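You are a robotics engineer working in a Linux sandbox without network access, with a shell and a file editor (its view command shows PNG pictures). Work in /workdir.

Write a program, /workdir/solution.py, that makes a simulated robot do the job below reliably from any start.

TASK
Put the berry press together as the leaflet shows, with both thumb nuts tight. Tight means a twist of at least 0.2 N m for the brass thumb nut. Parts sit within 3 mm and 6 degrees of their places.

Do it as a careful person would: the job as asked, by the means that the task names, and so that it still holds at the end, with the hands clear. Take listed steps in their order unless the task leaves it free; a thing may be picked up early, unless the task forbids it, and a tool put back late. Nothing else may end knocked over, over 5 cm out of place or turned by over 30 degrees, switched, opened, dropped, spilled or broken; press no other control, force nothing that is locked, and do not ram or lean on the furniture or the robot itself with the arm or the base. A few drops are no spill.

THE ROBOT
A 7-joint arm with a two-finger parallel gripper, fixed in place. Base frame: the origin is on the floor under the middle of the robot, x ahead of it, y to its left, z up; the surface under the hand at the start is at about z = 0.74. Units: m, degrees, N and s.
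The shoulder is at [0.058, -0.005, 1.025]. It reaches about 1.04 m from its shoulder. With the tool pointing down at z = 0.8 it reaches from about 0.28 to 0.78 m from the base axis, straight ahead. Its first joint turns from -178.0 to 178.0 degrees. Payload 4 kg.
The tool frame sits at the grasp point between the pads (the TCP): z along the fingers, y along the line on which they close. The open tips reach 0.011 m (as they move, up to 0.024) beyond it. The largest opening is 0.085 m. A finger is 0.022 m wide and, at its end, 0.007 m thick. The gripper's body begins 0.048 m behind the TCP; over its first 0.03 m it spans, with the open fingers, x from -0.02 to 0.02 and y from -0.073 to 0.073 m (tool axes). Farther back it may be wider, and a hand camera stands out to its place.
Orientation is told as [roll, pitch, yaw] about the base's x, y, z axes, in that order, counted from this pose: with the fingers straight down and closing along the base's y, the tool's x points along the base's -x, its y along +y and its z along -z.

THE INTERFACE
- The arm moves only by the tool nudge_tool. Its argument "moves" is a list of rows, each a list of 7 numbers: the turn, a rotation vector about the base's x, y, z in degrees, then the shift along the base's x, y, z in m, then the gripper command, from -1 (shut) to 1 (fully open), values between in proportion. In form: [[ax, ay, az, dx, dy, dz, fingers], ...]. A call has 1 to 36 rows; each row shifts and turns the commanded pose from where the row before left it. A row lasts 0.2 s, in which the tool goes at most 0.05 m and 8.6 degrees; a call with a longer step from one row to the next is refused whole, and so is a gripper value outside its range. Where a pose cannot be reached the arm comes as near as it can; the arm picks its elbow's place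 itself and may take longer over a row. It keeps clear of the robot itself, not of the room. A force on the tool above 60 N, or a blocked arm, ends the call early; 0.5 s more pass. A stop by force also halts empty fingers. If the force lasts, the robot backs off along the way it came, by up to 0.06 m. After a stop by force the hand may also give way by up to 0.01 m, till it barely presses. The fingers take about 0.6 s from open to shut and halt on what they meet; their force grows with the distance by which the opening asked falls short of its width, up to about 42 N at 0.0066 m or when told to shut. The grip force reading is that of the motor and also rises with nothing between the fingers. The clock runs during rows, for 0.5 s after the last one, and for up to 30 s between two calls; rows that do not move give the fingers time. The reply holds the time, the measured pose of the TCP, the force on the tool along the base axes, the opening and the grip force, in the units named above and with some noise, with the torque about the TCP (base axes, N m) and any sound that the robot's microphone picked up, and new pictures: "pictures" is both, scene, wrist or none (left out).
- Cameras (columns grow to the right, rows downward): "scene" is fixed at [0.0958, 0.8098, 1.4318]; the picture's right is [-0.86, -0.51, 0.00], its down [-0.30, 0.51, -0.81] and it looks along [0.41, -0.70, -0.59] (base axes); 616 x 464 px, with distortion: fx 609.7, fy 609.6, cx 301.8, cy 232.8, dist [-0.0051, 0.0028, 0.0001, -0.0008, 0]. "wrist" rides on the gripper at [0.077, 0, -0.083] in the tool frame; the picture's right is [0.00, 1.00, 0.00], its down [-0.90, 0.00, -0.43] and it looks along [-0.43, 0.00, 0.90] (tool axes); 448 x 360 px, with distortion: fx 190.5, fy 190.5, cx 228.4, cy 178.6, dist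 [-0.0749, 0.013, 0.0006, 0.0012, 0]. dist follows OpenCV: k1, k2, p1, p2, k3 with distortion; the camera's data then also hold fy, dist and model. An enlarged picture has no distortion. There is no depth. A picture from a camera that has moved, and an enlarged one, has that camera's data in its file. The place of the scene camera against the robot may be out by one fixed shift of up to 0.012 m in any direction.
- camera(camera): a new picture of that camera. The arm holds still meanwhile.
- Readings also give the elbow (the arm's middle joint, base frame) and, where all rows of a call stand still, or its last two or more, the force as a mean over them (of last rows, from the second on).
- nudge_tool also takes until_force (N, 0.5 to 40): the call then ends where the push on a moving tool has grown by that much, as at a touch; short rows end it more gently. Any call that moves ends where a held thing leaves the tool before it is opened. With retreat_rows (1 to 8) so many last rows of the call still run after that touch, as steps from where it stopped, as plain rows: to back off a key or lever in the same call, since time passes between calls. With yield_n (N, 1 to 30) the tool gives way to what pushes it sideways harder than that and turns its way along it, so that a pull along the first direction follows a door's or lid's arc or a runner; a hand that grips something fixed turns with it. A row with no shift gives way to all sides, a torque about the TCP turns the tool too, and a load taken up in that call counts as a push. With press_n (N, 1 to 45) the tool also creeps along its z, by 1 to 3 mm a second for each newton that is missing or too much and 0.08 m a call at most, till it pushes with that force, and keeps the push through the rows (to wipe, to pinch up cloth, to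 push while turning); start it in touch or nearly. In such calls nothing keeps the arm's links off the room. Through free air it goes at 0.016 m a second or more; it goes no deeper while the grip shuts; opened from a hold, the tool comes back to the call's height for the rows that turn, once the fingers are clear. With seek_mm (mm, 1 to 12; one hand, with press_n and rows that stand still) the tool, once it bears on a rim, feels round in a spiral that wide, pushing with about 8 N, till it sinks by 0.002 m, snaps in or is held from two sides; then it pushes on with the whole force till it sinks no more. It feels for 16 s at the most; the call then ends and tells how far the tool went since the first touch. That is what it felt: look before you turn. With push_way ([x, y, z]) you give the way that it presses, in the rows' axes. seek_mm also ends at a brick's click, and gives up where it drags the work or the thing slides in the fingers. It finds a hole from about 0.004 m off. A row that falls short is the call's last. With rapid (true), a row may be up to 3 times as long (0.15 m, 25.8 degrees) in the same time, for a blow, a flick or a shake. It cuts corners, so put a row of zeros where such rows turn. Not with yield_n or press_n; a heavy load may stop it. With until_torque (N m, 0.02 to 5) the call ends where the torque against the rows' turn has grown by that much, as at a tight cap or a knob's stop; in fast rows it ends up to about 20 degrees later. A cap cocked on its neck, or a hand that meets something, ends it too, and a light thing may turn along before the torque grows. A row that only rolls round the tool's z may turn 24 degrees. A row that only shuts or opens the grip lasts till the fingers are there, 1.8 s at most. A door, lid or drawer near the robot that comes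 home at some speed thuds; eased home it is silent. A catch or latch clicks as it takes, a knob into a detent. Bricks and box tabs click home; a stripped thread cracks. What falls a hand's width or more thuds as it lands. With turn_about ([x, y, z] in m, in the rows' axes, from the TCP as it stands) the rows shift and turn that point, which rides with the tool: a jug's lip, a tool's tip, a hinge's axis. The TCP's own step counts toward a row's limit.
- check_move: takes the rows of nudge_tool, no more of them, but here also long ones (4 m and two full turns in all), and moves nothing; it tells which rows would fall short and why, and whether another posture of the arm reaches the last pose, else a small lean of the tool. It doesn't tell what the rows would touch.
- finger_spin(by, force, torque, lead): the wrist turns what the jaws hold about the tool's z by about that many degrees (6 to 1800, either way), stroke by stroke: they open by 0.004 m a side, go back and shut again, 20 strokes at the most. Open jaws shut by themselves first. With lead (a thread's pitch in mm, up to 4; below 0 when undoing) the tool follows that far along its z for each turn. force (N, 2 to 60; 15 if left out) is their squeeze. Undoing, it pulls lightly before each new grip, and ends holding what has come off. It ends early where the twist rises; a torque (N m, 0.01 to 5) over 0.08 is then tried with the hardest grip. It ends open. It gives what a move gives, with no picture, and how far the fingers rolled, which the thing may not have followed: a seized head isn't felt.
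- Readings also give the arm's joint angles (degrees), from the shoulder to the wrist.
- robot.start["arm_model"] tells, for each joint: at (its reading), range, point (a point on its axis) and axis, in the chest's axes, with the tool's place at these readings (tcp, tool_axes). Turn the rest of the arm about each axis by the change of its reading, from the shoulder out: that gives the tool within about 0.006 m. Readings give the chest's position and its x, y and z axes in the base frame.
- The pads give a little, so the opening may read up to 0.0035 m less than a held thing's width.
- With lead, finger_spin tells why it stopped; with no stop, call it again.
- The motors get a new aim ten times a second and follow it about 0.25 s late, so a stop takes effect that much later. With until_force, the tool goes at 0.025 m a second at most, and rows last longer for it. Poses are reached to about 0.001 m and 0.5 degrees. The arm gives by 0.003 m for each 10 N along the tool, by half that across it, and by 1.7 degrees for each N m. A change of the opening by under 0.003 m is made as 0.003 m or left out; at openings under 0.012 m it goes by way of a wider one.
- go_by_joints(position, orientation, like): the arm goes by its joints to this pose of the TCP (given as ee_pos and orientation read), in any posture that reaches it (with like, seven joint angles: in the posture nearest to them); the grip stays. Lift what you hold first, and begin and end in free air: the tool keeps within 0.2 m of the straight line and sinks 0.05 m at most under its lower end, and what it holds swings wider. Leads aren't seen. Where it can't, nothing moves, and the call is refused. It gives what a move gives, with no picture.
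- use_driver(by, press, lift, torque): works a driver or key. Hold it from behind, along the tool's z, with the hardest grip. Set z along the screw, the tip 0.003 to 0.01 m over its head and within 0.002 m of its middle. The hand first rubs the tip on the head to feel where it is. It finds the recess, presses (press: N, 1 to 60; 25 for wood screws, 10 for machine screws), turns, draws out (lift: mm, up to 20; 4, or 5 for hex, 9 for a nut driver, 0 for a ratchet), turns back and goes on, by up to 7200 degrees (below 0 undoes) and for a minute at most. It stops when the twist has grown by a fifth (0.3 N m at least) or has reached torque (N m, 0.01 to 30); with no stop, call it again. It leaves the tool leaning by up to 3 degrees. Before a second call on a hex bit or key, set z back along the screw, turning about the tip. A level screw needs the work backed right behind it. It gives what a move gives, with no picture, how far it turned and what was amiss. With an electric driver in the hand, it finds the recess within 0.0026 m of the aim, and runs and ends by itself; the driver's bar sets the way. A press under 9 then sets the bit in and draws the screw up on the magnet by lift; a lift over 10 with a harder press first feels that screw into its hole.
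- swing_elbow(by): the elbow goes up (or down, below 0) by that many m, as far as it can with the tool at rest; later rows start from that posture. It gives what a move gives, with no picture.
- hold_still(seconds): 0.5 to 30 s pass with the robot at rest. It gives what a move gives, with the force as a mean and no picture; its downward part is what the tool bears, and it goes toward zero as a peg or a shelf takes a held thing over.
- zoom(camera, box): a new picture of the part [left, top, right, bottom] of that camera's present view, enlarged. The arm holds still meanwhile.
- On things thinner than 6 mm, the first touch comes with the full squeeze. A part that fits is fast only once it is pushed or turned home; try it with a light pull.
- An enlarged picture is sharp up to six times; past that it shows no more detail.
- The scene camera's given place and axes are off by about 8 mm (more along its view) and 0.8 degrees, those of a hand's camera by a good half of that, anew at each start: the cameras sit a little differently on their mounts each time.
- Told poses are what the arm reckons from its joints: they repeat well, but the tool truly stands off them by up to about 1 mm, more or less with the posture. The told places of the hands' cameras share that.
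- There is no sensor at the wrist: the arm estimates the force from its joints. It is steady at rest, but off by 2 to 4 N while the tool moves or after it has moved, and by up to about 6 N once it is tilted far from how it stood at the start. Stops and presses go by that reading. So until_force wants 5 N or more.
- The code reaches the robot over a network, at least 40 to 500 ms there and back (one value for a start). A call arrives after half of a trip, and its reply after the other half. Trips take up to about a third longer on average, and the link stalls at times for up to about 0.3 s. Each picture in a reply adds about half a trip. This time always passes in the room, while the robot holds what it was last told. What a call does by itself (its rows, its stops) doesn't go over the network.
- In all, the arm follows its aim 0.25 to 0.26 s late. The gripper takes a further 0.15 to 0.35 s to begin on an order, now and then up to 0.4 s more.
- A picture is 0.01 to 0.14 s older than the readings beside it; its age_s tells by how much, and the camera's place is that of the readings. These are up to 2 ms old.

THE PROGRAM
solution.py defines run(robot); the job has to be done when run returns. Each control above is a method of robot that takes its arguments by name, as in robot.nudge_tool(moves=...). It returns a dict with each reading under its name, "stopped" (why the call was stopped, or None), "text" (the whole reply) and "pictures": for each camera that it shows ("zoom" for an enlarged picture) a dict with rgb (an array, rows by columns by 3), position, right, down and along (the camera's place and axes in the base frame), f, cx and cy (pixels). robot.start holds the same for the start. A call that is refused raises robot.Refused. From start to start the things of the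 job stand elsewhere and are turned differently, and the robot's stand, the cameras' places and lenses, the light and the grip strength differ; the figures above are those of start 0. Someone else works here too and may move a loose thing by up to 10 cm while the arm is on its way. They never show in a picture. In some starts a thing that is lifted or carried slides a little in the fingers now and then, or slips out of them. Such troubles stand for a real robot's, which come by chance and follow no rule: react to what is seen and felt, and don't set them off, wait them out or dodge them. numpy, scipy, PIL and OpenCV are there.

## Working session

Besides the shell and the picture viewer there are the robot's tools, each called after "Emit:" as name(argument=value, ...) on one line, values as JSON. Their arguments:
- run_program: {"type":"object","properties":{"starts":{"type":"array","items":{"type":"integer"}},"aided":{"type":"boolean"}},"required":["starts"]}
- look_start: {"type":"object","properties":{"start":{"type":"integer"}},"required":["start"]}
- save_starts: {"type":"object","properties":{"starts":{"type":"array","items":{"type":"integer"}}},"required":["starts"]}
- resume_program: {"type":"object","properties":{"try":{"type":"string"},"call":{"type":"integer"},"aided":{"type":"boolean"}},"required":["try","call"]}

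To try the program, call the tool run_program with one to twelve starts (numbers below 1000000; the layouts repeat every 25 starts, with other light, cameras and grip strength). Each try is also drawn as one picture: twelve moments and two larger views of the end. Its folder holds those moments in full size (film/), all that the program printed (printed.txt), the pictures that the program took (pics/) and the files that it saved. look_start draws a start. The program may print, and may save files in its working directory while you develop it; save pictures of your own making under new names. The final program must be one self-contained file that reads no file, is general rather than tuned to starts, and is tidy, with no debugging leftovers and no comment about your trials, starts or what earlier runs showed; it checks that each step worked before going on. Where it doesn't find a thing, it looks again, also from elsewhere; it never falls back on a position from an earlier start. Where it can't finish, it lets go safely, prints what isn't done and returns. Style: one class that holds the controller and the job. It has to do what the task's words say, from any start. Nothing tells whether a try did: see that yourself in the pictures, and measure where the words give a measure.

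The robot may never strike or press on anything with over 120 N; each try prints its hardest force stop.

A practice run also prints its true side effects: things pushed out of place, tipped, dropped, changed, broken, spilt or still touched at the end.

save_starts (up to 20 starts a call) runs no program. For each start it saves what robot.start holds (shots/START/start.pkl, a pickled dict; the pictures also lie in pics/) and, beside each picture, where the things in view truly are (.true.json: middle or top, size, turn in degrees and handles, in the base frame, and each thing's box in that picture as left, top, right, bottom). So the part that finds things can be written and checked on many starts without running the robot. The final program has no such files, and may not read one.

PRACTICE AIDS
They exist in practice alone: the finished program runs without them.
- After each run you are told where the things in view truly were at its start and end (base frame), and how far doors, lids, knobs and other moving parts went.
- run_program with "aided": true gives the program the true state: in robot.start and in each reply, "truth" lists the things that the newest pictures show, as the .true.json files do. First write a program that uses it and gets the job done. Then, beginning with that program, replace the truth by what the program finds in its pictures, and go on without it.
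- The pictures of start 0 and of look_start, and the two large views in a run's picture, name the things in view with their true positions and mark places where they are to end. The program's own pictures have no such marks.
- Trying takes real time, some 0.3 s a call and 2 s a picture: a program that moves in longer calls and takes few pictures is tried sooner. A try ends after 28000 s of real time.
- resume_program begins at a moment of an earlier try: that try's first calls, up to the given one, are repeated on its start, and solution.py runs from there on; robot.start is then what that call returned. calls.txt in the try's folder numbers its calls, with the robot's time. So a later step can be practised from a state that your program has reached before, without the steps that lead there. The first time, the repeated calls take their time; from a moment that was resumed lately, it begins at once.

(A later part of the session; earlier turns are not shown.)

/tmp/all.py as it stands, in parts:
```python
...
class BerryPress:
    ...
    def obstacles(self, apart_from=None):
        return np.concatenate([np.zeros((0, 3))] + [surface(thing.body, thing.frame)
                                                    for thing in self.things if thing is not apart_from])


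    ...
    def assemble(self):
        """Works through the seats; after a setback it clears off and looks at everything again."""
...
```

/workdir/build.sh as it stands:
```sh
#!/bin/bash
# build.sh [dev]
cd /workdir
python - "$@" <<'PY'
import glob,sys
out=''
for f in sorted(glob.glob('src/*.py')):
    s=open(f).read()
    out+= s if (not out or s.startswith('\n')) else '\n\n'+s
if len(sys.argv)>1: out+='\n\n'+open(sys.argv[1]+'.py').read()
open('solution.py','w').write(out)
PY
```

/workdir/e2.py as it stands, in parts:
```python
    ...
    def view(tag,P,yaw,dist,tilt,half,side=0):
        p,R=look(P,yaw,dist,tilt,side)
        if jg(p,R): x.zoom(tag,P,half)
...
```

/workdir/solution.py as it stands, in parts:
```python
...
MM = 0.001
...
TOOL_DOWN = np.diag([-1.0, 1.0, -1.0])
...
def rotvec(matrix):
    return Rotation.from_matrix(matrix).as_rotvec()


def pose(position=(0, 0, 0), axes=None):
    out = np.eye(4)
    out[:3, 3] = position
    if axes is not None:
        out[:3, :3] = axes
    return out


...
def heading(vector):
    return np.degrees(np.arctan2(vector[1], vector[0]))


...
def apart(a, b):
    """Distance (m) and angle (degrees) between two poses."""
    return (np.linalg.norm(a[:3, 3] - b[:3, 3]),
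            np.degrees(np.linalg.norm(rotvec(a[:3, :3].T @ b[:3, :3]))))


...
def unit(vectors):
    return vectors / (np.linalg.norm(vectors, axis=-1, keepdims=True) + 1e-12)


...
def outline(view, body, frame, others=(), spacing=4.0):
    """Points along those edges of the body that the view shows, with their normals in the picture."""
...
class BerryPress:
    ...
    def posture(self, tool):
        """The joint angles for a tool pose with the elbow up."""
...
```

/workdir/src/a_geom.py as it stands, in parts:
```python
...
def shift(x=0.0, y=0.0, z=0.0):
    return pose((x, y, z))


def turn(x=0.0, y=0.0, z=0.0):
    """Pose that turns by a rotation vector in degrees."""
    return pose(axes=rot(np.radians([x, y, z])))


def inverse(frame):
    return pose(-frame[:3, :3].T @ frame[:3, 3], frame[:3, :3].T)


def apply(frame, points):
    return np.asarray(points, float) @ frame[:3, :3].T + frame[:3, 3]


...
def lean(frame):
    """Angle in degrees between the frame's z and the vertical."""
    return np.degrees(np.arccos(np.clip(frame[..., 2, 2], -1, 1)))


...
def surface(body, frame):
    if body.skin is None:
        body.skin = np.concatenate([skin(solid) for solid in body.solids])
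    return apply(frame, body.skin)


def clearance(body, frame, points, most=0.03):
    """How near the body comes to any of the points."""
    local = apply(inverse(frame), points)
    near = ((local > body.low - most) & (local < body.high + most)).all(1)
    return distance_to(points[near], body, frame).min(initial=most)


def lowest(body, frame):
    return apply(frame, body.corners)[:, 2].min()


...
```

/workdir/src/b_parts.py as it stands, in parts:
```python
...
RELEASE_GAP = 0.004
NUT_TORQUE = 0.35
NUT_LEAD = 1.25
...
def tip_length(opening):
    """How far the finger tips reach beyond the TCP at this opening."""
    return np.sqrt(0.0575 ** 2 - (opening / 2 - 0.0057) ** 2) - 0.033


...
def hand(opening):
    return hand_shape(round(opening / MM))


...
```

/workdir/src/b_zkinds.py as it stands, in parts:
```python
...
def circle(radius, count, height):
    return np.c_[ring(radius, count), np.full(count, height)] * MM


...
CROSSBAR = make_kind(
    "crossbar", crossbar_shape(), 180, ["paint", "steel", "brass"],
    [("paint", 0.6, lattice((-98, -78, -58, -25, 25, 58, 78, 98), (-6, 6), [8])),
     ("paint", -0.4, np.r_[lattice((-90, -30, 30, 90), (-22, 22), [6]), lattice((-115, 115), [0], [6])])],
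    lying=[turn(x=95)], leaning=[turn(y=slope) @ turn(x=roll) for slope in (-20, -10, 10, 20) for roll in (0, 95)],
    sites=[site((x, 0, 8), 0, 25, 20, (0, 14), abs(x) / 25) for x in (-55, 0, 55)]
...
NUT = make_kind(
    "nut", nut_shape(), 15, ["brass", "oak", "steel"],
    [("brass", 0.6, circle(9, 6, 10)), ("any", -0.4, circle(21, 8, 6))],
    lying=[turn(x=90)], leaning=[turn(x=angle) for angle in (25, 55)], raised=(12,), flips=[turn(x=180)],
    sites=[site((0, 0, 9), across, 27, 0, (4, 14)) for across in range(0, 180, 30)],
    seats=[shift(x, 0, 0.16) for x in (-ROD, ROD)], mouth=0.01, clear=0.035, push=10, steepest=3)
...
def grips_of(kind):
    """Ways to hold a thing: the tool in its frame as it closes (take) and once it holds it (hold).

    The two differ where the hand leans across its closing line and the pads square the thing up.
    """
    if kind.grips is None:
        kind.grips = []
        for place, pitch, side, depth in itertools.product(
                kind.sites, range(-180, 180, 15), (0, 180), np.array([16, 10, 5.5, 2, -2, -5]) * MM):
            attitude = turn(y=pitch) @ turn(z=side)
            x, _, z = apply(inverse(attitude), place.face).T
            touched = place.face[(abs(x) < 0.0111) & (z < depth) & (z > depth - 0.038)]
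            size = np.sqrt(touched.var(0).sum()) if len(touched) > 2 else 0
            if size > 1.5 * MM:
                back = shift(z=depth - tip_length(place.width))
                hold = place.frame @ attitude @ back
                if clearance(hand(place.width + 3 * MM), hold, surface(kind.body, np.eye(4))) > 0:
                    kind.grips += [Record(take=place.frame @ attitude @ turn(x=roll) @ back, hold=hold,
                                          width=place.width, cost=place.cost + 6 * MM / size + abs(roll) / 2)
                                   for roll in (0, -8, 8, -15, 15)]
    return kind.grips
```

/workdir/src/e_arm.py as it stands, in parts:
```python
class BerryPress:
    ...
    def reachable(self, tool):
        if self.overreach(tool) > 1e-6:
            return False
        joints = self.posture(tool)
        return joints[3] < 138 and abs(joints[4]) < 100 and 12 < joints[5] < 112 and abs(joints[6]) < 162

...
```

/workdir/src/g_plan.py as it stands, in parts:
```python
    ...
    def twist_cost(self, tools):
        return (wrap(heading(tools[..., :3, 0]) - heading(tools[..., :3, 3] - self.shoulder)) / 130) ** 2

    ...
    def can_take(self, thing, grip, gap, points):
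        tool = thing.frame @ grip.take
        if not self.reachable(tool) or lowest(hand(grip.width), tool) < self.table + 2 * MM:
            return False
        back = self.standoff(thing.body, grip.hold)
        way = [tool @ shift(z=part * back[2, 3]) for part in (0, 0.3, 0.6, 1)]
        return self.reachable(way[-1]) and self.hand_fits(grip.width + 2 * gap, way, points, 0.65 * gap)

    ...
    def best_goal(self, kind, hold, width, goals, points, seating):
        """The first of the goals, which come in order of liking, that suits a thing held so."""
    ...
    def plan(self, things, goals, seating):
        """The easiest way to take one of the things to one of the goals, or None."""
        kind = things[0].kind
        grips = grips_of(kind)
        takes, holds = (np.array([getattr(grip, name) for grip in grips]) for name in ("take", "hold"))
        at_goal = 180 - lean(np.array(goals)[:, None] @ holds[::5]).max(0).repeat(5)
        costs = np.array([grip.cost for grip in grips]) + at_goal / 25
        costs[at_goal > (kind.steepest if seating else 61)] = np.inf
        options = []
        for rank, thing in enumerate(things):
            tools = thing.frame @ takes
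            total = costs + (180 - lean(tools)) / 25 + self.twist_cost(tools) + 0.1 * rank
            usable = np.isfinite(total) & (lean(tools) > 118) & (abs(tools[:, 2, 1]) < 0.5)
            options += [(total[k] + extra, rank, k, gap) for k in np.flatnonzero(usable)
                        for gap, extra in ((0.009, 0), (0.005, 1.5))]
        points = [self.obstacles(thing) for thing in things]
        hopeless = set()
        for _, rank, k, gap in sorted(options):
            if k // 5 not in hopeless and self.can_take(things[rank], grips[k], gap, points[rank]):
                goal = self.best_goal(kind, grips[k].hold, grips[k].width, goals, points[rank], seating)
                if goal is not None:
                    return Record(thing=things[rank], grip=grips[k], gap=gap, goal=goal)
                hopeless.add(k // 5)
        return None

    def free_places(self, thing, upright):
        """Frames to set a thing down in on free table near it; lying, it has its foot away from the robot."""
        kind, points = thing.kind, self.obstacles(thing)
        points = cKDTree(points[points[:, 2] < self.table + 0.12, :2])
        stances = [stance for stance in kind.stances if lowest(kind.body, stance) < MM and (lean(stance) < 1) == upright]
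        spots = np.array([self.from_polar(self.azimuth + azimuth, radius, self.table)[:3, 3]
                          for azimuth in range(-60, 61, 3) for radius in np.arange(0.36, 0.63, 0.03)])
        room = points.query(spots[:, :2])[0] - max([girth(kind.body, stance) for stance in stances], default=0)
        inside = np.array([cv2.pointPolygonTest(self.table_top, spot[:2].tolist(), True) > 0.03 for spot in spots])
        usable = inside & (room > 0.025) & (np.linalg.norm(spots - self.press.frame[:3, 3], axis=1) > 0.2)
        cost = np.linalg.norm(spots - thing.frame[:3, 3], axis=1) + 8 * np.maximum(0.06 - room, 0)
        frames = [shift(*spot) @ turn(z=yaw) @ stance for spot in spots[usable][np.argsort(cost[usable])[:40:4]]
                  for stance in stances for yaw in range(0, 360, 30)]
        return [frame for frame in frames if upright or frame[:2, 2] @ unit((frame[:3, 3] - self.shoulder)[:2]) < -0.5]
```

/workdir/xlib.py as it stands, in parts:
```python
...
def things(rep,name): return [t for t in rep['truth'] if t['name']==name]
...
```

```bash
cd /workdir && python - <<'EOF'
p='src/g_plan.py'; s=open(p).read()
s=s.replace("+ at_goal / 25","+ lean_cost(at_goal)").replace("(180 - lean(tools)) / 25","lean_cost(180 - lean(tools))")
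open(p,'w').write(s)
p='src/b_zkinds.py'; s=open(p).read()
s+='''

def lean_cost(angle):
    """How unwelcome it is that the hand leans by so many degrees."""
    return angle / 30 + (angle / 35) ** 2
'''
open(p,'w').write(s)
EOF
cat > t9.py <<'EOF'
from sim import *
print([(n,f[:3,3].round(3)) for n,f in pickle.load(open('v/things1.pkl','rb')) if n in('nut','crossbar','leaflet','pan')])
for g in grips_of(CROSSBAR)[::5]:
    if 180-lean(g.hold)<16 and abs(g.hold[0,3])<.02 and g.hold[1,1]>0: print(round(180-lean(g.hold)),g.hold[:3,3].round(4),round(g.cost,2),round(lowest(hand(g.width),g.hold),4))
print()
for g in grips_of(NUT)[::5]:
    if 180-lean(g.hold)<61 and g.hold[1,1]>0.99 and g.hold[0,3]>=0: print(round(180-lean(g.hold)),g.hold[:3,3].round(4),round(g.cost,2),round(lowest(hand(g.width),g.hold),4))
EOF
python t9.py
```

```text
[('pan', array([ 0.439, -0.506,  0.74 ])), ('leaflet', array([ 0.594, -0.642,  0.739])), ('crossbar', array([ 0.359, -0.823,  0.74 ])), ('nut', array([ 0.097, -0.649,  0.74 ])), ('nut', array([ 0.239, -0.84 ,  0.739]))]
15 [-0.0021  0.      0.0158] 0.74 -0.0103
15 [-0.0036  0.      0.0216] 0.75 -0.0045
15 [-0.0048  0.      0.026 ] 0.81 -0.0002
15 [-0.0057  0.      0.0293] 0.87 0.0032
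15 [-0.0068  0.      0.0332] 0.97 0.0071
15 [-0.0075  0.      0.0361] 1.29 0.01
0 [0.     0.     0.0161] 0.77 -0.008
0 [0.     0.     0.0221] 0.77 -0.002
0 [0.     0.     0.0266] 0.83 0.0025
0 [0.     0.     0.0301] 0.89 0.006
0 [0.     0.     0.0341] 0.94 0.01
0 [0.     0.     0.0371] 0.95 0.013
15 [0.0021 0.     0.0158] 0.74 -0.0103
15 [0.0036 0.     0.0216] 0.75 -0.0045
15 [0.0048 0.     0.026 ] 0.81 -0.0002
15 [0.0057 0.     0.0293] 0.87 0.0032
15 [0.0068 0.     0.0332] 0.97 0.0071
15 [0.0075 0.     0.0361] 1.29 0.01
15 [-0.0021  0.      0.0248] 1.84 -0.0013
15 [-0.0036  0.      0.0306] 2.08 0.0045
15 [-0.0048  0.      0.035 ] 2.38 0.0088
15 [-0.0057  0.      0.0383] 2.63 0.0122
15 [-0.0068  0.      0.0422] 2.99 0.0161
0 [0.     0.     0.0251] 1.87 0.001
0 [0.     0.     0.0311] 2.11 0.007
0 [0.     0.     0.0356] 2.35 0.0115
0 [0.     0.     0.0391] 2.66 0.015
0 [0.     0.     0.0431] 3.0 0.019
15 [0.0021 0.     0.0248] 1.84 -0.0013
15 [0.0036 0.     0.0306] 2.08 0.0045
15 [0.0048 0.     0.035 ] 2.38 0.0088
15 [0.0057 0.     0.0383] 2.63 0.0122
15 [0.0068 0.     0.0422] 2.99 0.0161

0 [0.    0.    0.017] 1.76 -0.007
0 [0.    0.    0.023] 1.76 -0.001
0 [0.     0.     0.0275] 1.76 0.0035
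0 [0.    0.    0.031] 2.68 0.007
15 [0.0021 0.     0.0167] 1.76 -0.0093
15 [0.0036 0.     0.0225] 1.76 -0.0035
15 [0.0048 0.     0.0268] 1.76 0.0008
15 [0.0057 0.     0.0302] 2.68 0.0042
30 [0.004  0.     0.0159] 1.76 -0.0104
30 [0.007  0.     0.0211] 1.76 -0.0052
30 [0.0092 0.     0.025 ] 1.76 -0.0013
30 [0.011 0.    0.028] 2.68 0.0018
45 [0.0056 0.     0.0146] 1.76 -0.0101
45 [0.0099 0.     0.0189] 1.76 -0.0058
45 [0.0131 0.     0.0221] 1.76 -0.0027
45 [0.0155 0.     0.0245] 2.68 -0.0002
60 [0.0069 0.     0.013 ] 1.76 -0.0085
60 [0.0121 0.     0.016 ] 1.76 -0.0055
60 [0.016  0.     0.0182] 1.76 -0.0033
60 [0.019 0.    0.02 ] 2.12 -0.0015
```

```bash
cd /workdir && python - <<'EOF'
p='src/b_zkinds.py'; s=open(p).read()
i=s.index("    if kind.grips is None:"); j=s.index("def lean_cost")
s=s[:i]+'''    if kind.grips is None:
        rolls = np.array([turn(x=roll) for roll in ROLLS])
        takes, widths, costs = [], [], []
        for place, pitch, side in itertools.product(kind.sites, range(-180, 180, 15), (0, 180)):
            attitude = turn(y=pitch) @ turn(z=side)
            x, _, z = apply(inverse(attitude), place.face).T
            for slide, depth in itertools.product((0, -7 * MM, 7 * MM) if pitch % 90 else (0,),
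                                                  np.array([16, 10, 5.5, 2, -2, -5]) * MM):
                touched = place.face[(abs(x - slide) < 0.0111) & (z < depth) & (z > depth - 0.038)]
                size = np.sqrt(touched.var(0).sum()) if len(touched) > 2 else 0
                if size > 1.5 * MM:
                    takes.append(place.frame @ attitude @ rolls @ shift(slide, 0, depth - tip_length(place.width)))
                    widths.append(place.width)
                    costs.append(place.cost + 6 * MM / size + abs(slide) / 0.02)
        kind.grips = Record(takes=np.array(takes), holds=np.array(takes)[:, 0], widths=widths,
                            costs=np.array(costs)[:, None] + np.abs(ROLLS) / 2)
    return kind.grips


'''+s[j:]
s=s.replace('''    """Ways to hold a thing: the tool in its frame as it closes (take) and once it holds it (hold).

    The two differ where the hand leans across its closing line and the pads square the thing up.
''','''    """Ways to hold a thing: the tool in its frame once it holds it (holds) and as it closes (takes).

    The two differ where the hand leans across its closing line and the pads square the thing up.
''')
open(p,'w').write(s)
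p='src/b_parts.py'; s=open(p).read()
s=s.replace("NUT_TORQUE","ROLLS = (0, -8, 8, -15, 15)\nNUT_TORQUE")
open(p,'w').write(s)
p='src/g_plan.py'; s=open(p).read()
i=s.index("        grips = grips_of(kind)"); j=s.index("    def free_places")
s=s[:i]+'''        grips = grips_of(kind)
        at_goal = np.degrees(np.arccos(np.clip(-np.array(goals)[:, 2, :3] @ grips.holds[:, :3, 2].T, -1, 1))).min(0)
        costs = grips.costs + np.where(at_goal > (kind.steepest if seating else 61), np.inf, lean_cost(at_goal))[:, None]
        options = []
        for rank, thing in enumerate(things):
            tools = thing.frame @ grips.takes
            total = costs + lean_cost(180 - lean(tools)) + self.twist_cost(tools) + 0.1 * rank
            usable = np.isfinite(total) & (lean(tools) > 118) & (abs(tools[..., 2, 1]) < 0.5)
            options += [(total[k, roll] + extra, rank, k, roll, gap) for k, roll in np.argwhere(usable)
                        for gap, extra in ((0.009, 0), (0.005, 1.5))]
        points = [self.obstacles(thing) for thing in things]
        hopeless = set()
        for _, rank, k, roll, gap in sorted(options):
            grip = Record(take=grips.takes[k, roll], hold=grips.holds[k], width=grips.widths[k])
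            if k not in hopeless and self.can_take(things[rank], grip, gap, points[rank]):
                goal = self.best_goal(kind, grip.hold, grip.width, goals, points[rank], seating)
                if goal is not None:
                    return Record(thing=things[rank], grip=grip, gap=gap, goal=goal)
                hopeless.add(k)
        return None

'''+s[j:]
s=s.replace('''        if not self.reachable(tool) or lowest(hand(grip.width), tool) < self.table + 2 * MM:
            return False
''','''        if (not self.reachable(tool) or lowest(hand(grip.width), tool) < self.table + 2 * MM
                or clearance(hand(grip.width + 3 * MM), grip.hold, surface(thing.body, np.eye(4)), MM) < 0):
            return False
''')
open(p,'w').write(s)
EOF
timeout 550 python sim.py 0 1 2 5 6 8 9 10 14 16 17 18 2>&1 | sed 's/st:w14t0z[0-9]* //g; s/st:w34t0z[89][0-9] //g' | cut -c1-400
```

```text
0 11s st:w14t15z90 st:w14t15z90 ho:w12t0z27 pl:w23t15z96 cr:w25t15z29 nu:w27t0z27 nu:w27t0z27
1 10s st:w14t15z90 ho:w12t0z27 pl:w23t0z96 cr:w25t30z31 nu:w27t0z27 nu:w27t30z32 >park0/t30 nu:w27t0z27
2 22s !reach[5, 14, 0, 93, 0, 73, 175] st:w14t15z80 st:w14t15z36 >park90/t15 st:w14t30z81 >park0/t60 ho:w12t0z30 pl:w23t0z96 cr:w25t15z29 nu:w27t0z27 nu:w27t15z30 >park0/t15 nu:w27t0z27
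5 9s st:w14t15z90 st:w34t0z72 >park90/t0 st:w34t45z76 >park0/t45 !reach[8, 57, 0, 46, -7, 121, -9] ho:w12t0z27 pl:w23t0z96 cr:w25t15z29 nu:w27t0z27 nu:w27t0z27
6 8s !reach[6, 12, 0, 88, 0, 79, 174] ho:w12t0z30 pl:w23t0z96 cr:w25t15r15z34 nu:w27t0z27 nu:w27t0z27
8 12s st:w14t8r-8z86 st:w34t0z72 >park90/t0 st:w34t0z72 >park90/t0 st:w34t0z72 >park90/t0 st:w34t0z72 >park90/t0 st:w34t0z72 >park90/t0 st:w34t0z72 >park90/t0 st:w34t0z72 >park90/t0 st:w34t0z72 >park90/t0 st:w34t0z72 >park90/t0 st:w34t0z72 >park90/t0 st:w34t0z72 >park90/t0 st:w34t0z72 >park90/t0 st:w34t0z72 >park90/t0 st:w34t0z72 >park90/t0 st:w34t0z72 >park90/t0 st:w34t0z72 >park90/t0 st:w34t0z72
9 11s st:w34t0z56 >park90/t0 st:w34t30z85 >park0/t60 ho:w12t0z30 pl:w23t0z96 cr:w25t15z29 nu:w27t0z27 nu:w27t0z27
10 13s drag st:w14t15z80g5 st:w14t8r-8z80 st:w14t60r4z101 !reach[-9, 60, 0, 25, -11, 118, -33] st:w34t15z66 >park90/t15 st:w34t30z69 >park0/t60 ho:w12t0z27 pl:w23t15z96 cr:w25t0z27 nu:w27t0z27 nu:w27t0z27
14 11s st:w14t15z80 st:w14t15z90 st:w14t8r-8z86 ho:w12t0z27 pl:w23t0z96 cr:w25t0z30 nu:w27t0z27 nu:w27t0z27
16 9s !reach[5, 12, 0, 86, 0, 82, 175] st:w34t31r7z70 >park0/t60 !reach[56, 60, 0, 52, 33, 118, 36] ho:w12t0z30 pl:w23t0z96 cr:w25t30z31 nu:w27t0z27 nu:w27t0z27
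17 11s drag st:w14t15z90g5 ho:w12t0z27 pl:w23t0z96 cr:w25t15z29 nu:w27t0z27 nu:w27t8r-8z31
18 11s drag st:w14t15z90 st:w34t30z78 >park0/t30 ho:w12t0z27 pl:w23t15z96 cr:w25t0z27 nu:w27t0z27 nu:w27t8r8z31
```

```bash
cd /workdir && python - <<'EOF'
p='src/b_zkinds.py'; s=open(p).read()
s=s.replace("takes, widths, costs = [], [], []","takes, widths, sizes, costs = [], [], [], []")
s=s.replace("                    widths.append(place.width)\n","                    widths.append(place.width)\n                    sizes.append(size)\n")
s=s.replace("holds=np.array(takes)[:, 0], widths=widths,\n","holds=np.array(takes)[:, 0], widths=widths,\n                            firm=np.array(sizes) > 3 * MM,\n")
open(p,'w').write(s)
p='src/g_plan.py'; s=open(p).read()
s=s.replace('''        costs = grips.costs + np.where(at_goal > (kind.steepest if seating else 61), np.inf, lean_cost(at_goal))[:, None]
''','''        suits = grips.firm & (at_goal < kind.steepest) if seating else at_goal < 61
        costs = grips.costs + np.where(suits, lean_cost(at_goal), np.inf)[:, None]
''')
s=s.replace('''        return [frame for frame in frames if upright or frame[:2, 2] @ unit((frame[:3, 3] - self.shoulder)[:2]) < -0.5]
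''','''        return [frame for frame in frames if upright or all(
            self.reachable(shift(*frame[:3, 3]) @ turn(z=heading(-frame[:3, 2])) @ turn(y=-pitch) @ turn(z=180)
                           @ pose(axes=TOOL_DOWN)) for pitch in (35, 55))]
''')
s=s.replace("on free table near it; lying, it has its foot away from the robot.","on free table near it; lying, so that a leaning hand can stand it up.")
open(p,'w').write(s)
EOF
cat > dev.py <<'EOF'
# ---- dev logging (not part of the final program)
import time as _time
_LOG = open('log.txt', 'w')
_J = {}
def _log(*a):
    j = _J.get('j')
    print(f"[{_J.get('n',0)} t={j.reply['time_s']:.0f}]" if j else '', *a, file=_LOG, flush=True)
def _fmt(f):
    return f"({f[0,3]*1000:.1f},{f[1,3]*1000:.1f},{f[2,3]*1000:.1f} r{np.degrees(rotvec(f[:3,:3])).round(1).tolist()})"
def _overlay(view, items, name):
    im = cv2.resize(view.rgb[..., ::-1], None, fx=2, fy=2, interpolation=cv2.INTER_CUBIC)
    ts = [Record(body=b, frame=f) for b, f in items]
    for i, t in enumerate(ts):
        for p in outline(view, t.body, t.frame, [o for o in ts if o is not t], 3.0).pixels:
            cv2.circle(im, tuple(int(round(v * 16)) for v in (p + .5) * 2 - .5), 12, [(255, 255, 0), (0, 255, 0)][i % 2], -1, cv2.LINE_AA, 4)
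    cv2.imwrite(f"o{_J['n']:03d}_{name}.jpg", im, [1, 80])
class _Robot:
    def __init__(s, r): s.r = r; s.start = r.start; s.Refused = r.Refused
    def __getattr__(s, k):
        def call(**a):
            _J['n'] = _J.get('n', 0) + 1
            out = getattr(s.r, k)(**a)
            if out.get('truth'): _J['truth'] = out['truth']
            if out.get('stopped') or k == 'finger_spin': _log('  ', k, 'STOP', out.get('stopped'), 'F', out.get('wrist_force'), 'T', out.get('torque'), 'w', out.get('grip_width'), 'z', out['ee_pos'][2], out.get('fingers rolled', ''))
            if 'sound' in out.get('text', '').lower() or 'heard' in out.get('text', '').lower(): _log('   SOUND', [l for l in out['text'].split('\n') if 'sound' in l.lower() or 'heard' in l.lower()])
            if 'short' in out.get('text', '').lower(): _log('   SHORT', [l for l in out['text'].split('\n') if 'short' in l.lower()])
            return out
        return call
_fit0 = fit
def fit(*a, **k):
    _J['fit'] = r = _fit0(*a, **k); return r
class Dev(BerryPress):
    def __init__(s, r):
        super().__init__(r); _J['j'] = s
    def look(s, points=None):
        s.view = super().look(points); return s.view
    def survey(s):
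        super().survey()
        _log('survey', len(s.things), 'lens', (s.lens_error[:3] * 1000).round(1), 'table', round(s.table, 4), *[f"{t.kind.name[:3]}{np.round(apply(t.frame,t.body.middle)*1000).astype(int).tolist()}L{lean(t.frame):.0f}/{getattr(t,'score',0):.2f}" for t in s.things])
    def take(s, p):
        t = p.thing.frame @ p.grip.take; f0 = p.thing.frame
        _log('take', p.thing.kind.name, _fmt(f0), f'w{p.grip.width*1000:.0f} tilt{180-lean(t):.0f} roll{np.degrees(np.arcsin(t[2,1])):.0f} q7 {s.posture(t)[6]:.0f} gap{p.gap*1000:.0f} hold', (p.grip.hold[:3, 3] * 1000).round())
        try: return super().take(p)
        finally:
            _log('   seen', _fmt(inverse(f0) @ p.thing.frame), f"score {_J['fit'].score:.2f} width {s.width*1000:.1f} F {s.reply['grip_force']}")
            _overlay(s.view, [(p.thing.body, p.thing.frame)], 'take')
    def sight_load(s, v):
        f0 = s.load.frame
        try: super().sight_load(v)
        finally: _log('   load', _fmt(inverse(f0) @ s.load.frame), f"{_J['fit'].score:.2f}", end_ := '')
    def sight_press(s, v, o):
        f0 = s.press.frame
        try: super().sight_press(v, o)
        finally:
            _log('   press', _fmt(inverse(f0) @ s.press.frame), f"{_J['fit'].score:.2f}")
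            if s.load: _overlay(v, [(s.press.body, s.press.frame), (s.load.body, v.tool @ s.load.frame)], 'seat')
    def insert(s, seat):
        s.seat = seat; _log('insert', _fmt(seat))
        try: super().insert(seat)
        finally: s.seat = None
    def move(s, *g, **o):
        r = super().move(*g, **o)
        if getattr(s, 'seat', None) is not None and s.load and o.get('speed', 1) < 0.04:
            _log('   at', _fmt(inverse(s.press.frame @ s.seat) @ s.tool @ s.load.frame), 'F', s.reply['wrist_force'])
        elif g and not r and apart(s.tool, g[-1])[0] > 0.004: _log('   OFF', _fmt(inverse(g[-1]) @ s.tool), s.reply['joint angles'])
        return r
    def confirm(s, seat, thing):
        b = s.press.body
        try: super().confirm(seat, thing)
        finally:
            _log('confirm', thing.kind.name, _fmt(inverse(s.press.frame @ seat.frame) @ _J['fit'].frame), f"{_J['fit'].score:.2f}")
            _overlay(s.view, [(b, s.press.frame), (thing.body, _J['fit'].frame)], 'confirm')
    def set_down(s, goal):
        _log('set_down', _fmt(goal)); super().set_down(goal); _log('   now', _fmt(inverse(goal) @ s.things[-1].frame), f"{_J['fit'].score:.2f}")
    def draw_pan_near(s):
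        f0 = s.press.frame; r = super().draw_pan_near()
        if r: _log('dragged', _fmt(inverse(f0) @ s.press.frame))
        return r
    def clear_off(s):
        import sys
        _log('clear_off'); super().clear_off()
_print = print
def print(*a, **k):
    if 'file' not in k: _log('PRINT', *a); a = (f"[{_J.get('n')}]",) + a
    _print(*a, **k)
def run(robot):
    t0 = _time.time(); c0 = _time.process_time()
    j = Dev(_Robot(robot)); j.assemble()
    print(f"sim {j.reply['time_s']:.0f}s real {_time.time()-t0:.0f}s cpu {_time.process_time()-c0:.0f}s")
EOF
timeout 550 python sim.py 2 5 8 9 10 16 2>&1 | sed 's/st:w14t0z[0-9]* //g; s/st:w34t0z[89][0-9] //g; s/ho:w.*//' | cut -c1-300; ./build.sh dev; python -c "import solution"; rm -f log.txt; wc -l solution.py
```

```text
2 26s !reach[5, 14, 0, 93, 0, 73, 175] st:w14t15z80 st:w14t15z36 >park90/t15 st:w14t60z101 
5 9s st:w14t15z90 st:w34t0z72 >park90/t0 st:w34t30z69 >park0/t60 
8 11s st:w14t8r-8z86 st:w34t0z72 >park90/t0 st:w34t45z76 >park0/t45 
9 10s st:w34t0z56 >park90/t0 st:w34t30z85 >park0/t60 
10 14s drag st:w14t15z80g5 st:w14t8r-8z80 st:w14t60r4z101 !reach[-9, 60, 0, 25, -11, 118, -33] st:w34t15z66 >park90/t15 st:w34t30z54 >park0/t60 
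16 9s !reach[5, 12, 0, 86, 0, 82, 175] st:w34t31r7z70 >park0/t60 !reach[56, 60, 0, 52, 33, 118, 36] 
1574 solution.py
```

Emit:
run_program(starts=[0], aided=true)

```text
start 0: the program ran to its end; ended at 910 s after 298 calls; force stops 0; side effects: none; picture: runs/015_start0/film.png
truly, at the start (base frame, m): press pan middle [0.634, 0.082, 0.824], turned -2.0 degrees; oak stave middle [0.641, 0.457, 0.79], turned 41.0 degrees; oak stave middle [0.484, 0.133, 0.79], turned 126.0 degrees; oak stave middle [0.714, 0.226, 0.79], turned -4.0 degrees; oak stave middle [0.485, 0.324, 0.79], turned 109.0 degrees; oak stave middle [0.528, 0.488, 0.79], turned -55.0 degrees; oak stave middle [0.44, 0.314, 0.79], turned -25.0 degrees; oak stave middle [0.585, 0.465, 0.79], turned -130.0 degrees; oak stave middle [0.684, -0.042, 0.79], turned 149.0 degrees; steel hoop middle [0.517, -0.218, 0.748], turned -86.0 degrees; wooden plunger middle [0.77, 0.333, 0.791], turned -59.0 degrees; crossbar middle [0.76, -0.273, 0.769], turned 1.0 degrees; brass thumb nut middle [0.468, 0.016, 0.747], turned 0.0 degrees; brass thumb nut middle [0.661, -0.137, 0.747], turned 17.0 degrees; stave stand middle [0.55, 0.329, 0.752], turned -90.0 degrees; press leaflet middle [0.893, 0.022, 0.873], turned -95.0 degrees
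truly, at the end (base frame, m): press pan middle [0.634, 0.081, 0.824], turned -2.0 degrees; oak stave middle [0.598, 0.13, 0.804], turned -137.0 degrees; oak stave middle [0.595, 0.055, 0.804], turned 134.0 degrees; oak stave middle [0.673, 0.127, 0.804], turned -47.0 degrees; oak stave middle [0.581, 0.093, 0.804], turned 89.0 degrees; oak stave middle [0.632, 0.038, 0.804], turned 178.0 degrees; oak stave middle [0.67, 0.052, 0.804], turned 43.0 degrees; oak stave middle [0.635, 0.144, 0.804], turned 178.0 degrees; oak stave middle [0.687, 0.09, 0.804], turned 88.0 degrees; steel hoop middle [0.634, 0.092, 0.844], turned -1.0 degrees; wooden plunger middle [0.635, 0.092, 0.829], turned -84.0 degrees; crossbar middle [0.634, 0.092, 0.915], turned -2.0 degrees; brass thumb nut middle [0.542, 0.094, 0.907], turned -1.0 degrees; brass thumb nut middle [0.726, 0.088, 0.907], turned 27.0 degrees; stave stand middle [0.55, 0.329, 0.752], turned -90.0 degrees; press leaflet middle [0.893, 0.022, 0.873], turned -95.0 degrees
[165] Setback: the stave has shifted in the fingers.
[298] The press is together and both nuts are tight.
[298] sim 910s real 1334s cpu 72s
```

```bash
cd /workdir; cut -c1-190 runs/015_start0/log.txt | sed -n '1,30p'; echo ...; grep -n "Setback" runs/015_start0/log.txt; cut -c1-200 runs/015_start0/log.txt | awk 'NR>92' | head -130
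```

```text
[31 t=48] survey 16 lens [ 3.1 -0.9 -5.5] table 0.7391 pan[635, 92, 824]L0/0.42 lea[896, 23, 872]L0/0.66 sta[550, 331, 751]L0/0.58 plu[770, 334, 789]L0/0.65 cro[761, -272, 768]L0/0.58 hoo[51
[31 t=48] take stave (685.0,-40.3,738.9 r[0.0, 0.0, 149.0]) w34 tilt0 roll-0 q7 63 gap9 hold [ 0.  0. 85.]
[36 t=81]    seen (-0.3,0.2,0.3 r[0.0, 0.0, 0.4]) score 0.74 width 34.0 F 41.6
[36 t=81] insert (53.0,0.0,14.0 r[0.0, -0.0, 90.0])
[38 t=86]    load (0.9,-0.3,-0.4 r[-0.1, -0.3, 0.1]) 0.71 
[38 t=86]    press (0.2,-0.2,0.1 r[-0.0, -0.0, 0.0]) 0.68
[40 t=90]    load (0.2,0.0,0.2 r[0.1, 0.1, -0.0]) 0.66 
[40 t=90]    press (0.2,0.2,0.3 r[0.0, 0.0, 0.0]) 0.66
[41 t=91]    at (-0.3,0.2,30.8 r[0.3, 0.2, -0.4]) F [1.3, 0.8, 0.6]
[42 t=92]    at (0.1,0.6,28.4 r[-0.2, -0.1, 0.1]) F [1.7, 0.5, 0.6]
[43 t=93]    at (0.4,-0.1,19.9 r[0.0, 0.0, 0.1]) F [2.1, 1.4, 0.2]
[44 t=95]    at (0.1,-0.3,4.1 r[-0.2, 0.0, 0.1]) F [1.3, 1.0, 0.8]
[45 t=96]    at (0.3,-0.3,-0.0 r[0.1, 0.0, 0.0]) F [0.1, 0.1, 4.5]
[48 t=99]    press (-0.0,-0.2,0.0 r[0.0, 0.0, 0.0]) 0.69
[48 t=99] confirm stave (0.2,-0.0,-0.1 r[0.2, 0.1, 0.2]) 0.72
[48 t=99] take stave (485.3,326.0,739.0 r[0.0, -0.0, 108.7]) w34 tilt0 roll-0 q7 -19 gap9 hold [ 0.  0. 85.]
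[53 t=109]    seen (-0.6,0.3,0.2 r[0.0, 0.0, 0.3]) score 0.74 width 34.0 F 41.8
[53 t=109] insert (-53.0,0.0,14.0 r[0.0, 0.0, 90.0])
[55 t=115]    load (-0.1,-0.5,-0.1 r[-0.2, 0.6, -0.1]) 0.69 
[55 t=115]    press (-0.4,0.1,0.1 r[0.0, 0.0, -0.0]) 0.70
[57 t=119]    load (-0.1,-0.0,-0.2 r[-0.1, 0.1, 0.1]) 0.70 
[57 t=119]    press (0.2,0.0,0.3 r[0.0, 0.0, -0.0]) 0.76
[58 t=120]    at (0.1,-0.9,31.9 r[-0.3, -0.1, -0.1]) F [1.6, 0.1, -0.1]
[59 t=121]    at (-0.7,-0.3,27.9 r[-0.3, -0.1, -0.1]) F [1.9, 0.5, -0.8]
[60 t=122]    at (0.1,-0.1,19.1 r[0.0, 0.2, -0.1]) F [2.7, -0.4, -0.1]
[61 t=124]    at (0.3,0.1,3.6 r[0.1, 0.2, -0.1]) F [2.0, 0.0, 0.0]
[62 t=125]    at (0.3,0.2,-0.5 r[0.2, 0.1, -0.1]) F [0.6, -0.1, 4.8]
[65 t=128]    press (-0.0,-0.2,-0.2 r[0.0, 0.0, 0.0]) 0.76
[65 t=128] confirm stave (-0.3,-0.4,0.0 r[-0.4, -0.1, -0.1]) 0.68
[65 t=128] take stave (714.9,228.0,738.5 r[0.0, 0.0, -4.5]) w14 tilt0 roll-0 q7 -24 gap9 hold [ 0.  0. 86.]
...
113:[165 t=305] PRINT Setback: the stave has shifted in the fingers.
[140 t=253] confirm stave (0.1,-0.1,0.2 r[-0.1, 0.3, 0.5]) 0.67
[140 t=253] take stave (641.2,459.1,738.6 r[0.0, 0.0, 40.7]) w14 tilt15 roll-0 q7 3 gap9 hold [-5.  0. 90.]
[145 t=262]    seen (-0.6,-0.4,0.3 r[-0.0, 0.0, 0.4]) score 0.71 width 13.9 F 41.6
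[145 t=262] insert (-37.5,37.5,14.0 r[-0.0, -0.0, -135.0])
[147 t=270]    load (-1.1,0.0,0.2 r[0.2, -0.1, 0.1]) 0.66 
[147 t=270]    press (-0.1,0.1,-0.4 r[0.0, 0.0, 0.0]) 0.66
[149 t=274]    load (-0.1,-0.0,0.5 r[-0.1, -0.0, 0.0]) 0.67 
[149 t=274]    press (-0.1,-0.1,0.3 r[0.0, 0.0, -0.0]) 0.72
[150 t=276]    at (0.7,0.2,30.7 r[-0.0, -0.0, 0.4]) F [1.5, 0.8, -0.4]
[151 t=276]    at (-0.3,0.3,28.7 r[-0.0, -0.0, -0.1]) F [1.7, 1.0, 0.1]
[152 t=278]    at (0.5,-0.1,19.5 r[0.2, -0.1, -0.1]) F [3.3, 1.2, 0.1]
[153 t=279]    at (0.1,-0.3,3.8 r[-0.0, -0.0, -0.1]) F [1.9, 1.2, 0.8]
[154 t=280]    at (0.1,-0.2,0.4 r[-0.0, -0.0, -0.0]) F [0.5, -0.1, 5.6]
[157 t=284]    press (0.1,0.1,-0.2 r[0.0, 0.0, 0.1]) 0.72
[157 t=284] confirm stave (-0.3,-0.3,0.8 r[-0.1, 0.2, -0.2]) 0.74
[157 t=284] take stave (484.5,134.7,739.2 r[0.0, -0.0, 125.8]) w14 tilt15 roll0 q7 -102 gap9 hold [ 5.  0. 90.]
[162 t=293]    seen (-0.1,0.1,0.2 r[0.0, -0.0, 0.3]) score 0.75 width 13.9 F 42.2
[162 t=293] insert (-37.5,-37.5,14.0 r[0.0, 0.0, -45.0])
[165 t=305]    load (-0.4,1.0,0.7 r[0.1, -0.0, -0.1]) 0.67 
[165 t=305]    press (-0.0,-0.1,0.1 r[0.0, 0.0, 0.0]) 0.64
[165 t=305] PRINT Setback: the stave has shifted in the fingers.
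[165 t=305] clear_off
[191 t=346] survey 9 lens [ 3.1 -0.9 -5.5] table 0.7391 pan[635, 93, 823]L0/0.52 lea[897, 23, 872]L0/0.66 sta[550, 331, 751]L0/0.57 plu[770, 334, 789]L0/0.65 cro[761, -272, 768]L0/0.58 hoo[518, -217, 
[191 t=346] take stave (502.9,-78.2,739.0 r[0.0, 0.0, 149.8]) w14 tilt0 roll0 q7 -20 gap9 hold [ 0.  0. 86.]
[196 t=376]    seen (-0.1,0.6,0.4 r[0.0, -0.0, 0.5]) score 0.72 width 13.9 F 41.4
[196 t=376] insert (-37.5,-37.5,14.0 r[0.0, -0.0, 135.0])
[198 t=380]    load (-0.4,-0.4,0.2 r[0.6, 0.1, 0.0]) 0.69 
[198 t=380]    press (0.0,-0.7,0.1 r[-0.0, -0.0, 0.0]) 0.64
[200 t=384]    load (-0.1,0.0,0.3 r[-0.0, 0.1, 0.0]) 0.71 
[200 t=384]    press (-0.0,-0.1,0.1 r[0.0, 0.0, 0.1]) 0.64
[201 t=386]    at (-0.2,0.2,31.4 r[0.2, 0.1, -0.2]) F [2.3, 0.5, -0.2]
[202 t=386]    at (0.3,0.1,27.7 r[-0.4, -0.2, 0.3]) F [1.2, -0.7, -0.3]
[203 t=388]    at (0.0,0.1,20.5 r[0.2, 0.2, -0.1]) F [1.9, -0.3, 0.9]
[204 t=389]    at (-0.2,0.3,4.1 r[0.2, 0.2, -0.1]) F [0.5, 0.3, 0.5]
[205 t=390]    at (-0.7,-0.3,0.7 r[0.2, 0.2, -0.1]) F [0.0, -0.8, 6.6]
[208 t=394]    press (-0.3,-0.0,0.1 r[0.0, 0.0, -0.0]) 0.65
[208 t=394] confirm stave (-0.1,0.1,0.6 r[-0.1, 0.3, -0.0]) 0.72
[208 t=394] take hoop (518.4,-216.9,739.1 r[-0.0, 0.0, 94.0]) w12 tilt0 roll0 q7 26 gap9 hold [  0. -72.  27.]
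[213 t=402]    seen (-0.4,0.9,-0.8 r[-0.1, 0.0, -0.0]) score 0.59 width 11.9 F 42.1
[213 t=402] insert (0.0,0.0,96.0 r[0.0, 0.0, 180.0])
[215 t=409]    load (-0.5,1.3,-5.4 r[-3.0, 0.1, -0.1]) 0.70 
[215 t=409]    press (0.3,0.6,-0.1 r[0.0, 0.0, 0.1]) 0.60
[217 t=411]    load (-0.0,0.3,-0.1 r[0.0, 0.1, 0.0]) 0.70 
[217 t=411]    press (0.0,0.1,0.1 r[0.0, 0.0, -0.0]) 0.60
[218 t=412]    at (-0.7,0.5,26.0 r[0.5, 0.1, 0.2]) F [0.8, -0.3, -1.0]
[219 t=413]    at (1.0,-1.1,22.7 r[-0.1, -0.2, -0.2]) F [1.4, -0.5, -0.6]
[220 t=414]    at (-0.2,1.4,13.1 r[-0.1, -0.2, -0.2]) F [0.8, -0.3, -0.6]
[221 t=416]    at (0.2,1.3,2.9 r[-0.1, -0.2, -0.2]) F [1.7, -0.1, -1.8]
[222 t=417]    at (0.0,1.1,-3.5 r[-0.1, -0.2, -0.2]) F [1.4, 0.1, -0.5]
[225 t=420]    press (-0.2,-0.5,-0.1 r[0.0, 0.0, 0.0]) 0.63
[225 t=420] confirm hoop (0.6,1.5,0.5 r[-0.4, 0.1, 0.5]) 0.65
[225 t=420] take plunger (770.4,334.3,738.6 r[0.0, 0.0, 9.6]) w23 tilt15 roll-0 q7 17 gap9 hold [-2. -1. 96.]
[230 t=428]    seen (-0.4,-0.5,1.1 r[-0.0, 0.1, -0.2]) score 0.69 width 22.1 F 42.3
[230 t=428] insert (0.0,0.0,38.0 r[0.0, 0.0, -15.0])
[232 t=434]    load (-0.2,0.4,0.5 r[-0.2, 0.2, -0.1]) 0.68 
[232 t=434]    press (0.2,-0.1,-1.4 r[0.0, 0.0, 0.4]) 0.46
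[234 t=436]    load (-0.2,-0.3,0.2 r[-0.1, -0.0, -0.0]) 0.68 
[234 t=436]    press (0.7,1.3,2.4 r[0.0, 0.0, 0.1]) 0.45
[235 t=437]    at (-0.2,-0.1,83.0 r[0.1, -0.1, -0.2]) F [0.9, -0.4, -0.1]
[236 t=438]    at (0.1,0.4,80.4 r[-0.1, 0.1, 0.2]) F [0.0, -0.2, -0.6]
[237 t=440]    at (0.0,-0.2,71.9 r[-0.1, 0.1, 0.2]) F [0.6, -1.3, -0.4]
[238 t=443]    at (0.3,-0.4,2.9 r[-0.1, 0.1, 0.2]) F [2.4, -0.5, -1.5]
[239 t=444]    at (1.2,0.0,0.5 r[-0.0, 0.0, 0.2]) F [2.1, -0.7, 4.4]
[242 t=447]    press (-1.3,-1.4,-1.0 r[0.0, 0.0, -0.6]) 0.51
[242 t=447] confirm plunger (1.1,0.8,-1.1 r[-0.1, 0.3, 0.0]) 0.66
[242 t=447] take crossbar (761.3,-272.3,739.0 r[-0.0, 0.0, 1.1]) w25 tilt15 roll0 q7 29 gap9 hold [-6.  0. 29.]
[247 t=458]    seen (0.1,0.3,0.1 r[-0.1, 0.0, 0.0]) score 0.53 width 25.8 F 41.4
[247 t=458] insert (0.0,0.0,146.0 r[0.0, 0.0, 0.0])
[249 t=465]    load (0.3,0.6,0.0 r[-0.4, 0.4, 0.3]) 0.47 
[249 t=465]    press (1.6,1.6,0.2 r[0.0, 0.0, 0.4]) 0.53
[251 t=467]    load (-0.1,0.3,-0.2 r[-0.2, -0.2, -0.1]) 0.47 
[251 t=467]    press (-0.1,0.1,0.1 r[0.0, 0.0, 0.1]) 0.52
[252 t=468]    at (-0.2,0.4,29.5 r[0.1, -0.3, -0.2]) F [1.2, -0.8, -2.5]
[253 t=469]    at (0.3,-0.7,27.1 r[-0.1, 0.2, 0.2]) F [1.1, -0.9, -3.3]
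[254 t=470]    at (0.2,0.0,20.7 r[0.1, 0.0, -0.3]) F [0.7, -1.6, -0.3]
[255 t=472]    at (-0.7,-0.2,3.8 r[0.1, 0.3, -0.2]) F [0.9, -3.1, -1.3]
[256 t=473]    at (-0.5,-0.5,0.3 r[0.1, 0.7, -0.2]) F [2.5, -2.5, 3.8]
[259 t=477]    press (-0.3,-0.2,0.0 r[0.0, 0.0, 0.1]) 0.54
[259 t=477] confirm crossbar (-0.7,-0.1,0.0 r[-0.5, 0.3, -0.5]) 0.53
[259 t=477] take nut (662.4,-136.1,739.5 r[0.0, 0.0, 48.3]) w27 tilt0 roll0 q7 1 gap9 hold [ 0.  0. 27.]
[264 t=487]    seen (-0.7,0.3,-0.1 r[-0.0, 0.0, 2.8]) score 0.41 width 27.5 F 42.3
[264 t=487] insert (92.0,0.0,160.0 r[0.0, 0.0, 75.0])
[266 t=495]    load (0.9,-0.6,0.6 r[-0.6, -0.3, -0.0]) 0.73 
[266 t=495]    press (-0.7,-1.4,-0.5 r[0.0, 0.0, -0.5]) 0.49
[268 t=497]    load (-0.2,0.2,0.0 r[-0.0, -0.0, 0.0]) 0.74 
[268 t=497]    press (-0.2,-0.1,0.1 r[0.0, 0.0, -0.1]) 0.50
[269 t=498]    at (0.1,-0.6,16.8 r[0.1, -0.0, 0.1]) F [1.0, 0.4, -0.4]
[270 t=499]    at (0.1,0.8,14.4 r[0.1, -0.0, 0.1]) F [1.2, 1.5, -0.7]
[271 t=501]    at (-0.0,-0.5,8.0 r[0.0, -0.1, -0.3]) F [0.5, 0.4, 3.0]
[272 t=501]    finger_spin STOP None F [1.4, 1.4, 0.0] T [-0.37, 0.22, -0.09] w 0.0415 z 0.9325 720.0
[273 t=560]    finger_spin STOP None F [0.7, 1.0, 0.6] T [-0.38, 0.01, -0.11] w 0.0415 z 0.9304 720.0
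[274 t=620]    finger_spin STOP None F [0.7, 1.5, -0.1] T [-0.26, 0.06, -0.17] w 0.0415 z 0.9287 720.0
[275 t=680]    finger_spin STOP the twist at the wrist rose to the torque asked for F [1.3, 0.8, 0.4] T [-0.26, 0.12, -0.1] w 0.0415 z 0.9287 11.0
[278 t=694]    press (0.2,-0.3,-0.0 r[0.0, 0.0, -0.0]) 0.55
[278 t=694] confirm nut (0.6,-0.2,0.8 r[-1.0, -0.1, 4.1]) 0.71
[278 t=694] take nut (468.7,18.0,739.7 r[0.0, -0.0, 28.5]) w27 tilt0 roll-0 q7 -4 gap9 hold [ 0.  0. 27.]
[283 t=704]    seen (-0.9,-0.8,-0.2 r[-0.0, 0.0, 0.3]) score 0.41 width 27.2 F 41.9
[283 t=704] insert (-92.0,0.0,160.0 r[0.0, 0.0, 45.0])
[285 t=710]    load (1.2,0.1,0.4 r[-0.2, -0.3, -0.0]) 0.73 
[285 t=710]    press (0.0,0.9,-0.0 r[0.0, 0.0, -0.2]) 0.49
[287 t=712]    load (-0.4,-0.2,0.3 r[-0.1, 0.1, -0.0]) 0.72 
[287 t=712]    press (0.3,-0.6,0.6 r[0.0, 0.0, -0.4]) 0.48
[288 t=714]    at (0.1,0.2,17.4 r[0.5, 0.0, -0.2]) F [1.3, -0.4, -0.4]
[289 t=714]    at (-0.0,-0.3,14.3 r[0.1, 0.2, -0.3]) F [1.3, -0.5, -0.6]
[290 t=716]    at (-0.8,-0.5,8.0 r[-0.1, 0.1, 0.2]) F [1.2, -0.5, 3.2]
[291 t=716]    finger_spin STOP None F [1.4, 0.8, 0.5] T [-0.12, 0.17, -0.08] w 0.0415 z 0.9312 720.0
[292 t=766]    finger_spin STOP None F [1.1, 1.0, -0.3] T [-0.17, -0.05, 0.05] w 0.0415 z 0.9296 720.0
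[293 t=825]    finger_spin STOP None F [1.0, -0.2, 0.7] T [0.11, 0.06, -0.09] w 0.0415 z 0.9279 720.0
[294 t=884]    finger_spin STOP the twist at the wrist rose to the torque asked for F [3.1, 1.3, 0.1] T [-0.12, 0.3, -0.11] w 0.0415 z 0.9282 11.0
[297 t=908]    press (-0.4,0.3,-0.5 r[0.0, 0.0, 0.3]) 0.49
[297 t=908] confirm nut (-0.2,-0.5,-0.3 r[-0.6, 0.2, -0.7]) 0.69
[297 t=908] clear_off
[298 t=910] PRINT The press is together and both nuts are tight.
[298 t=910] PRINT sim 910s real 1334s cpu 72s
```

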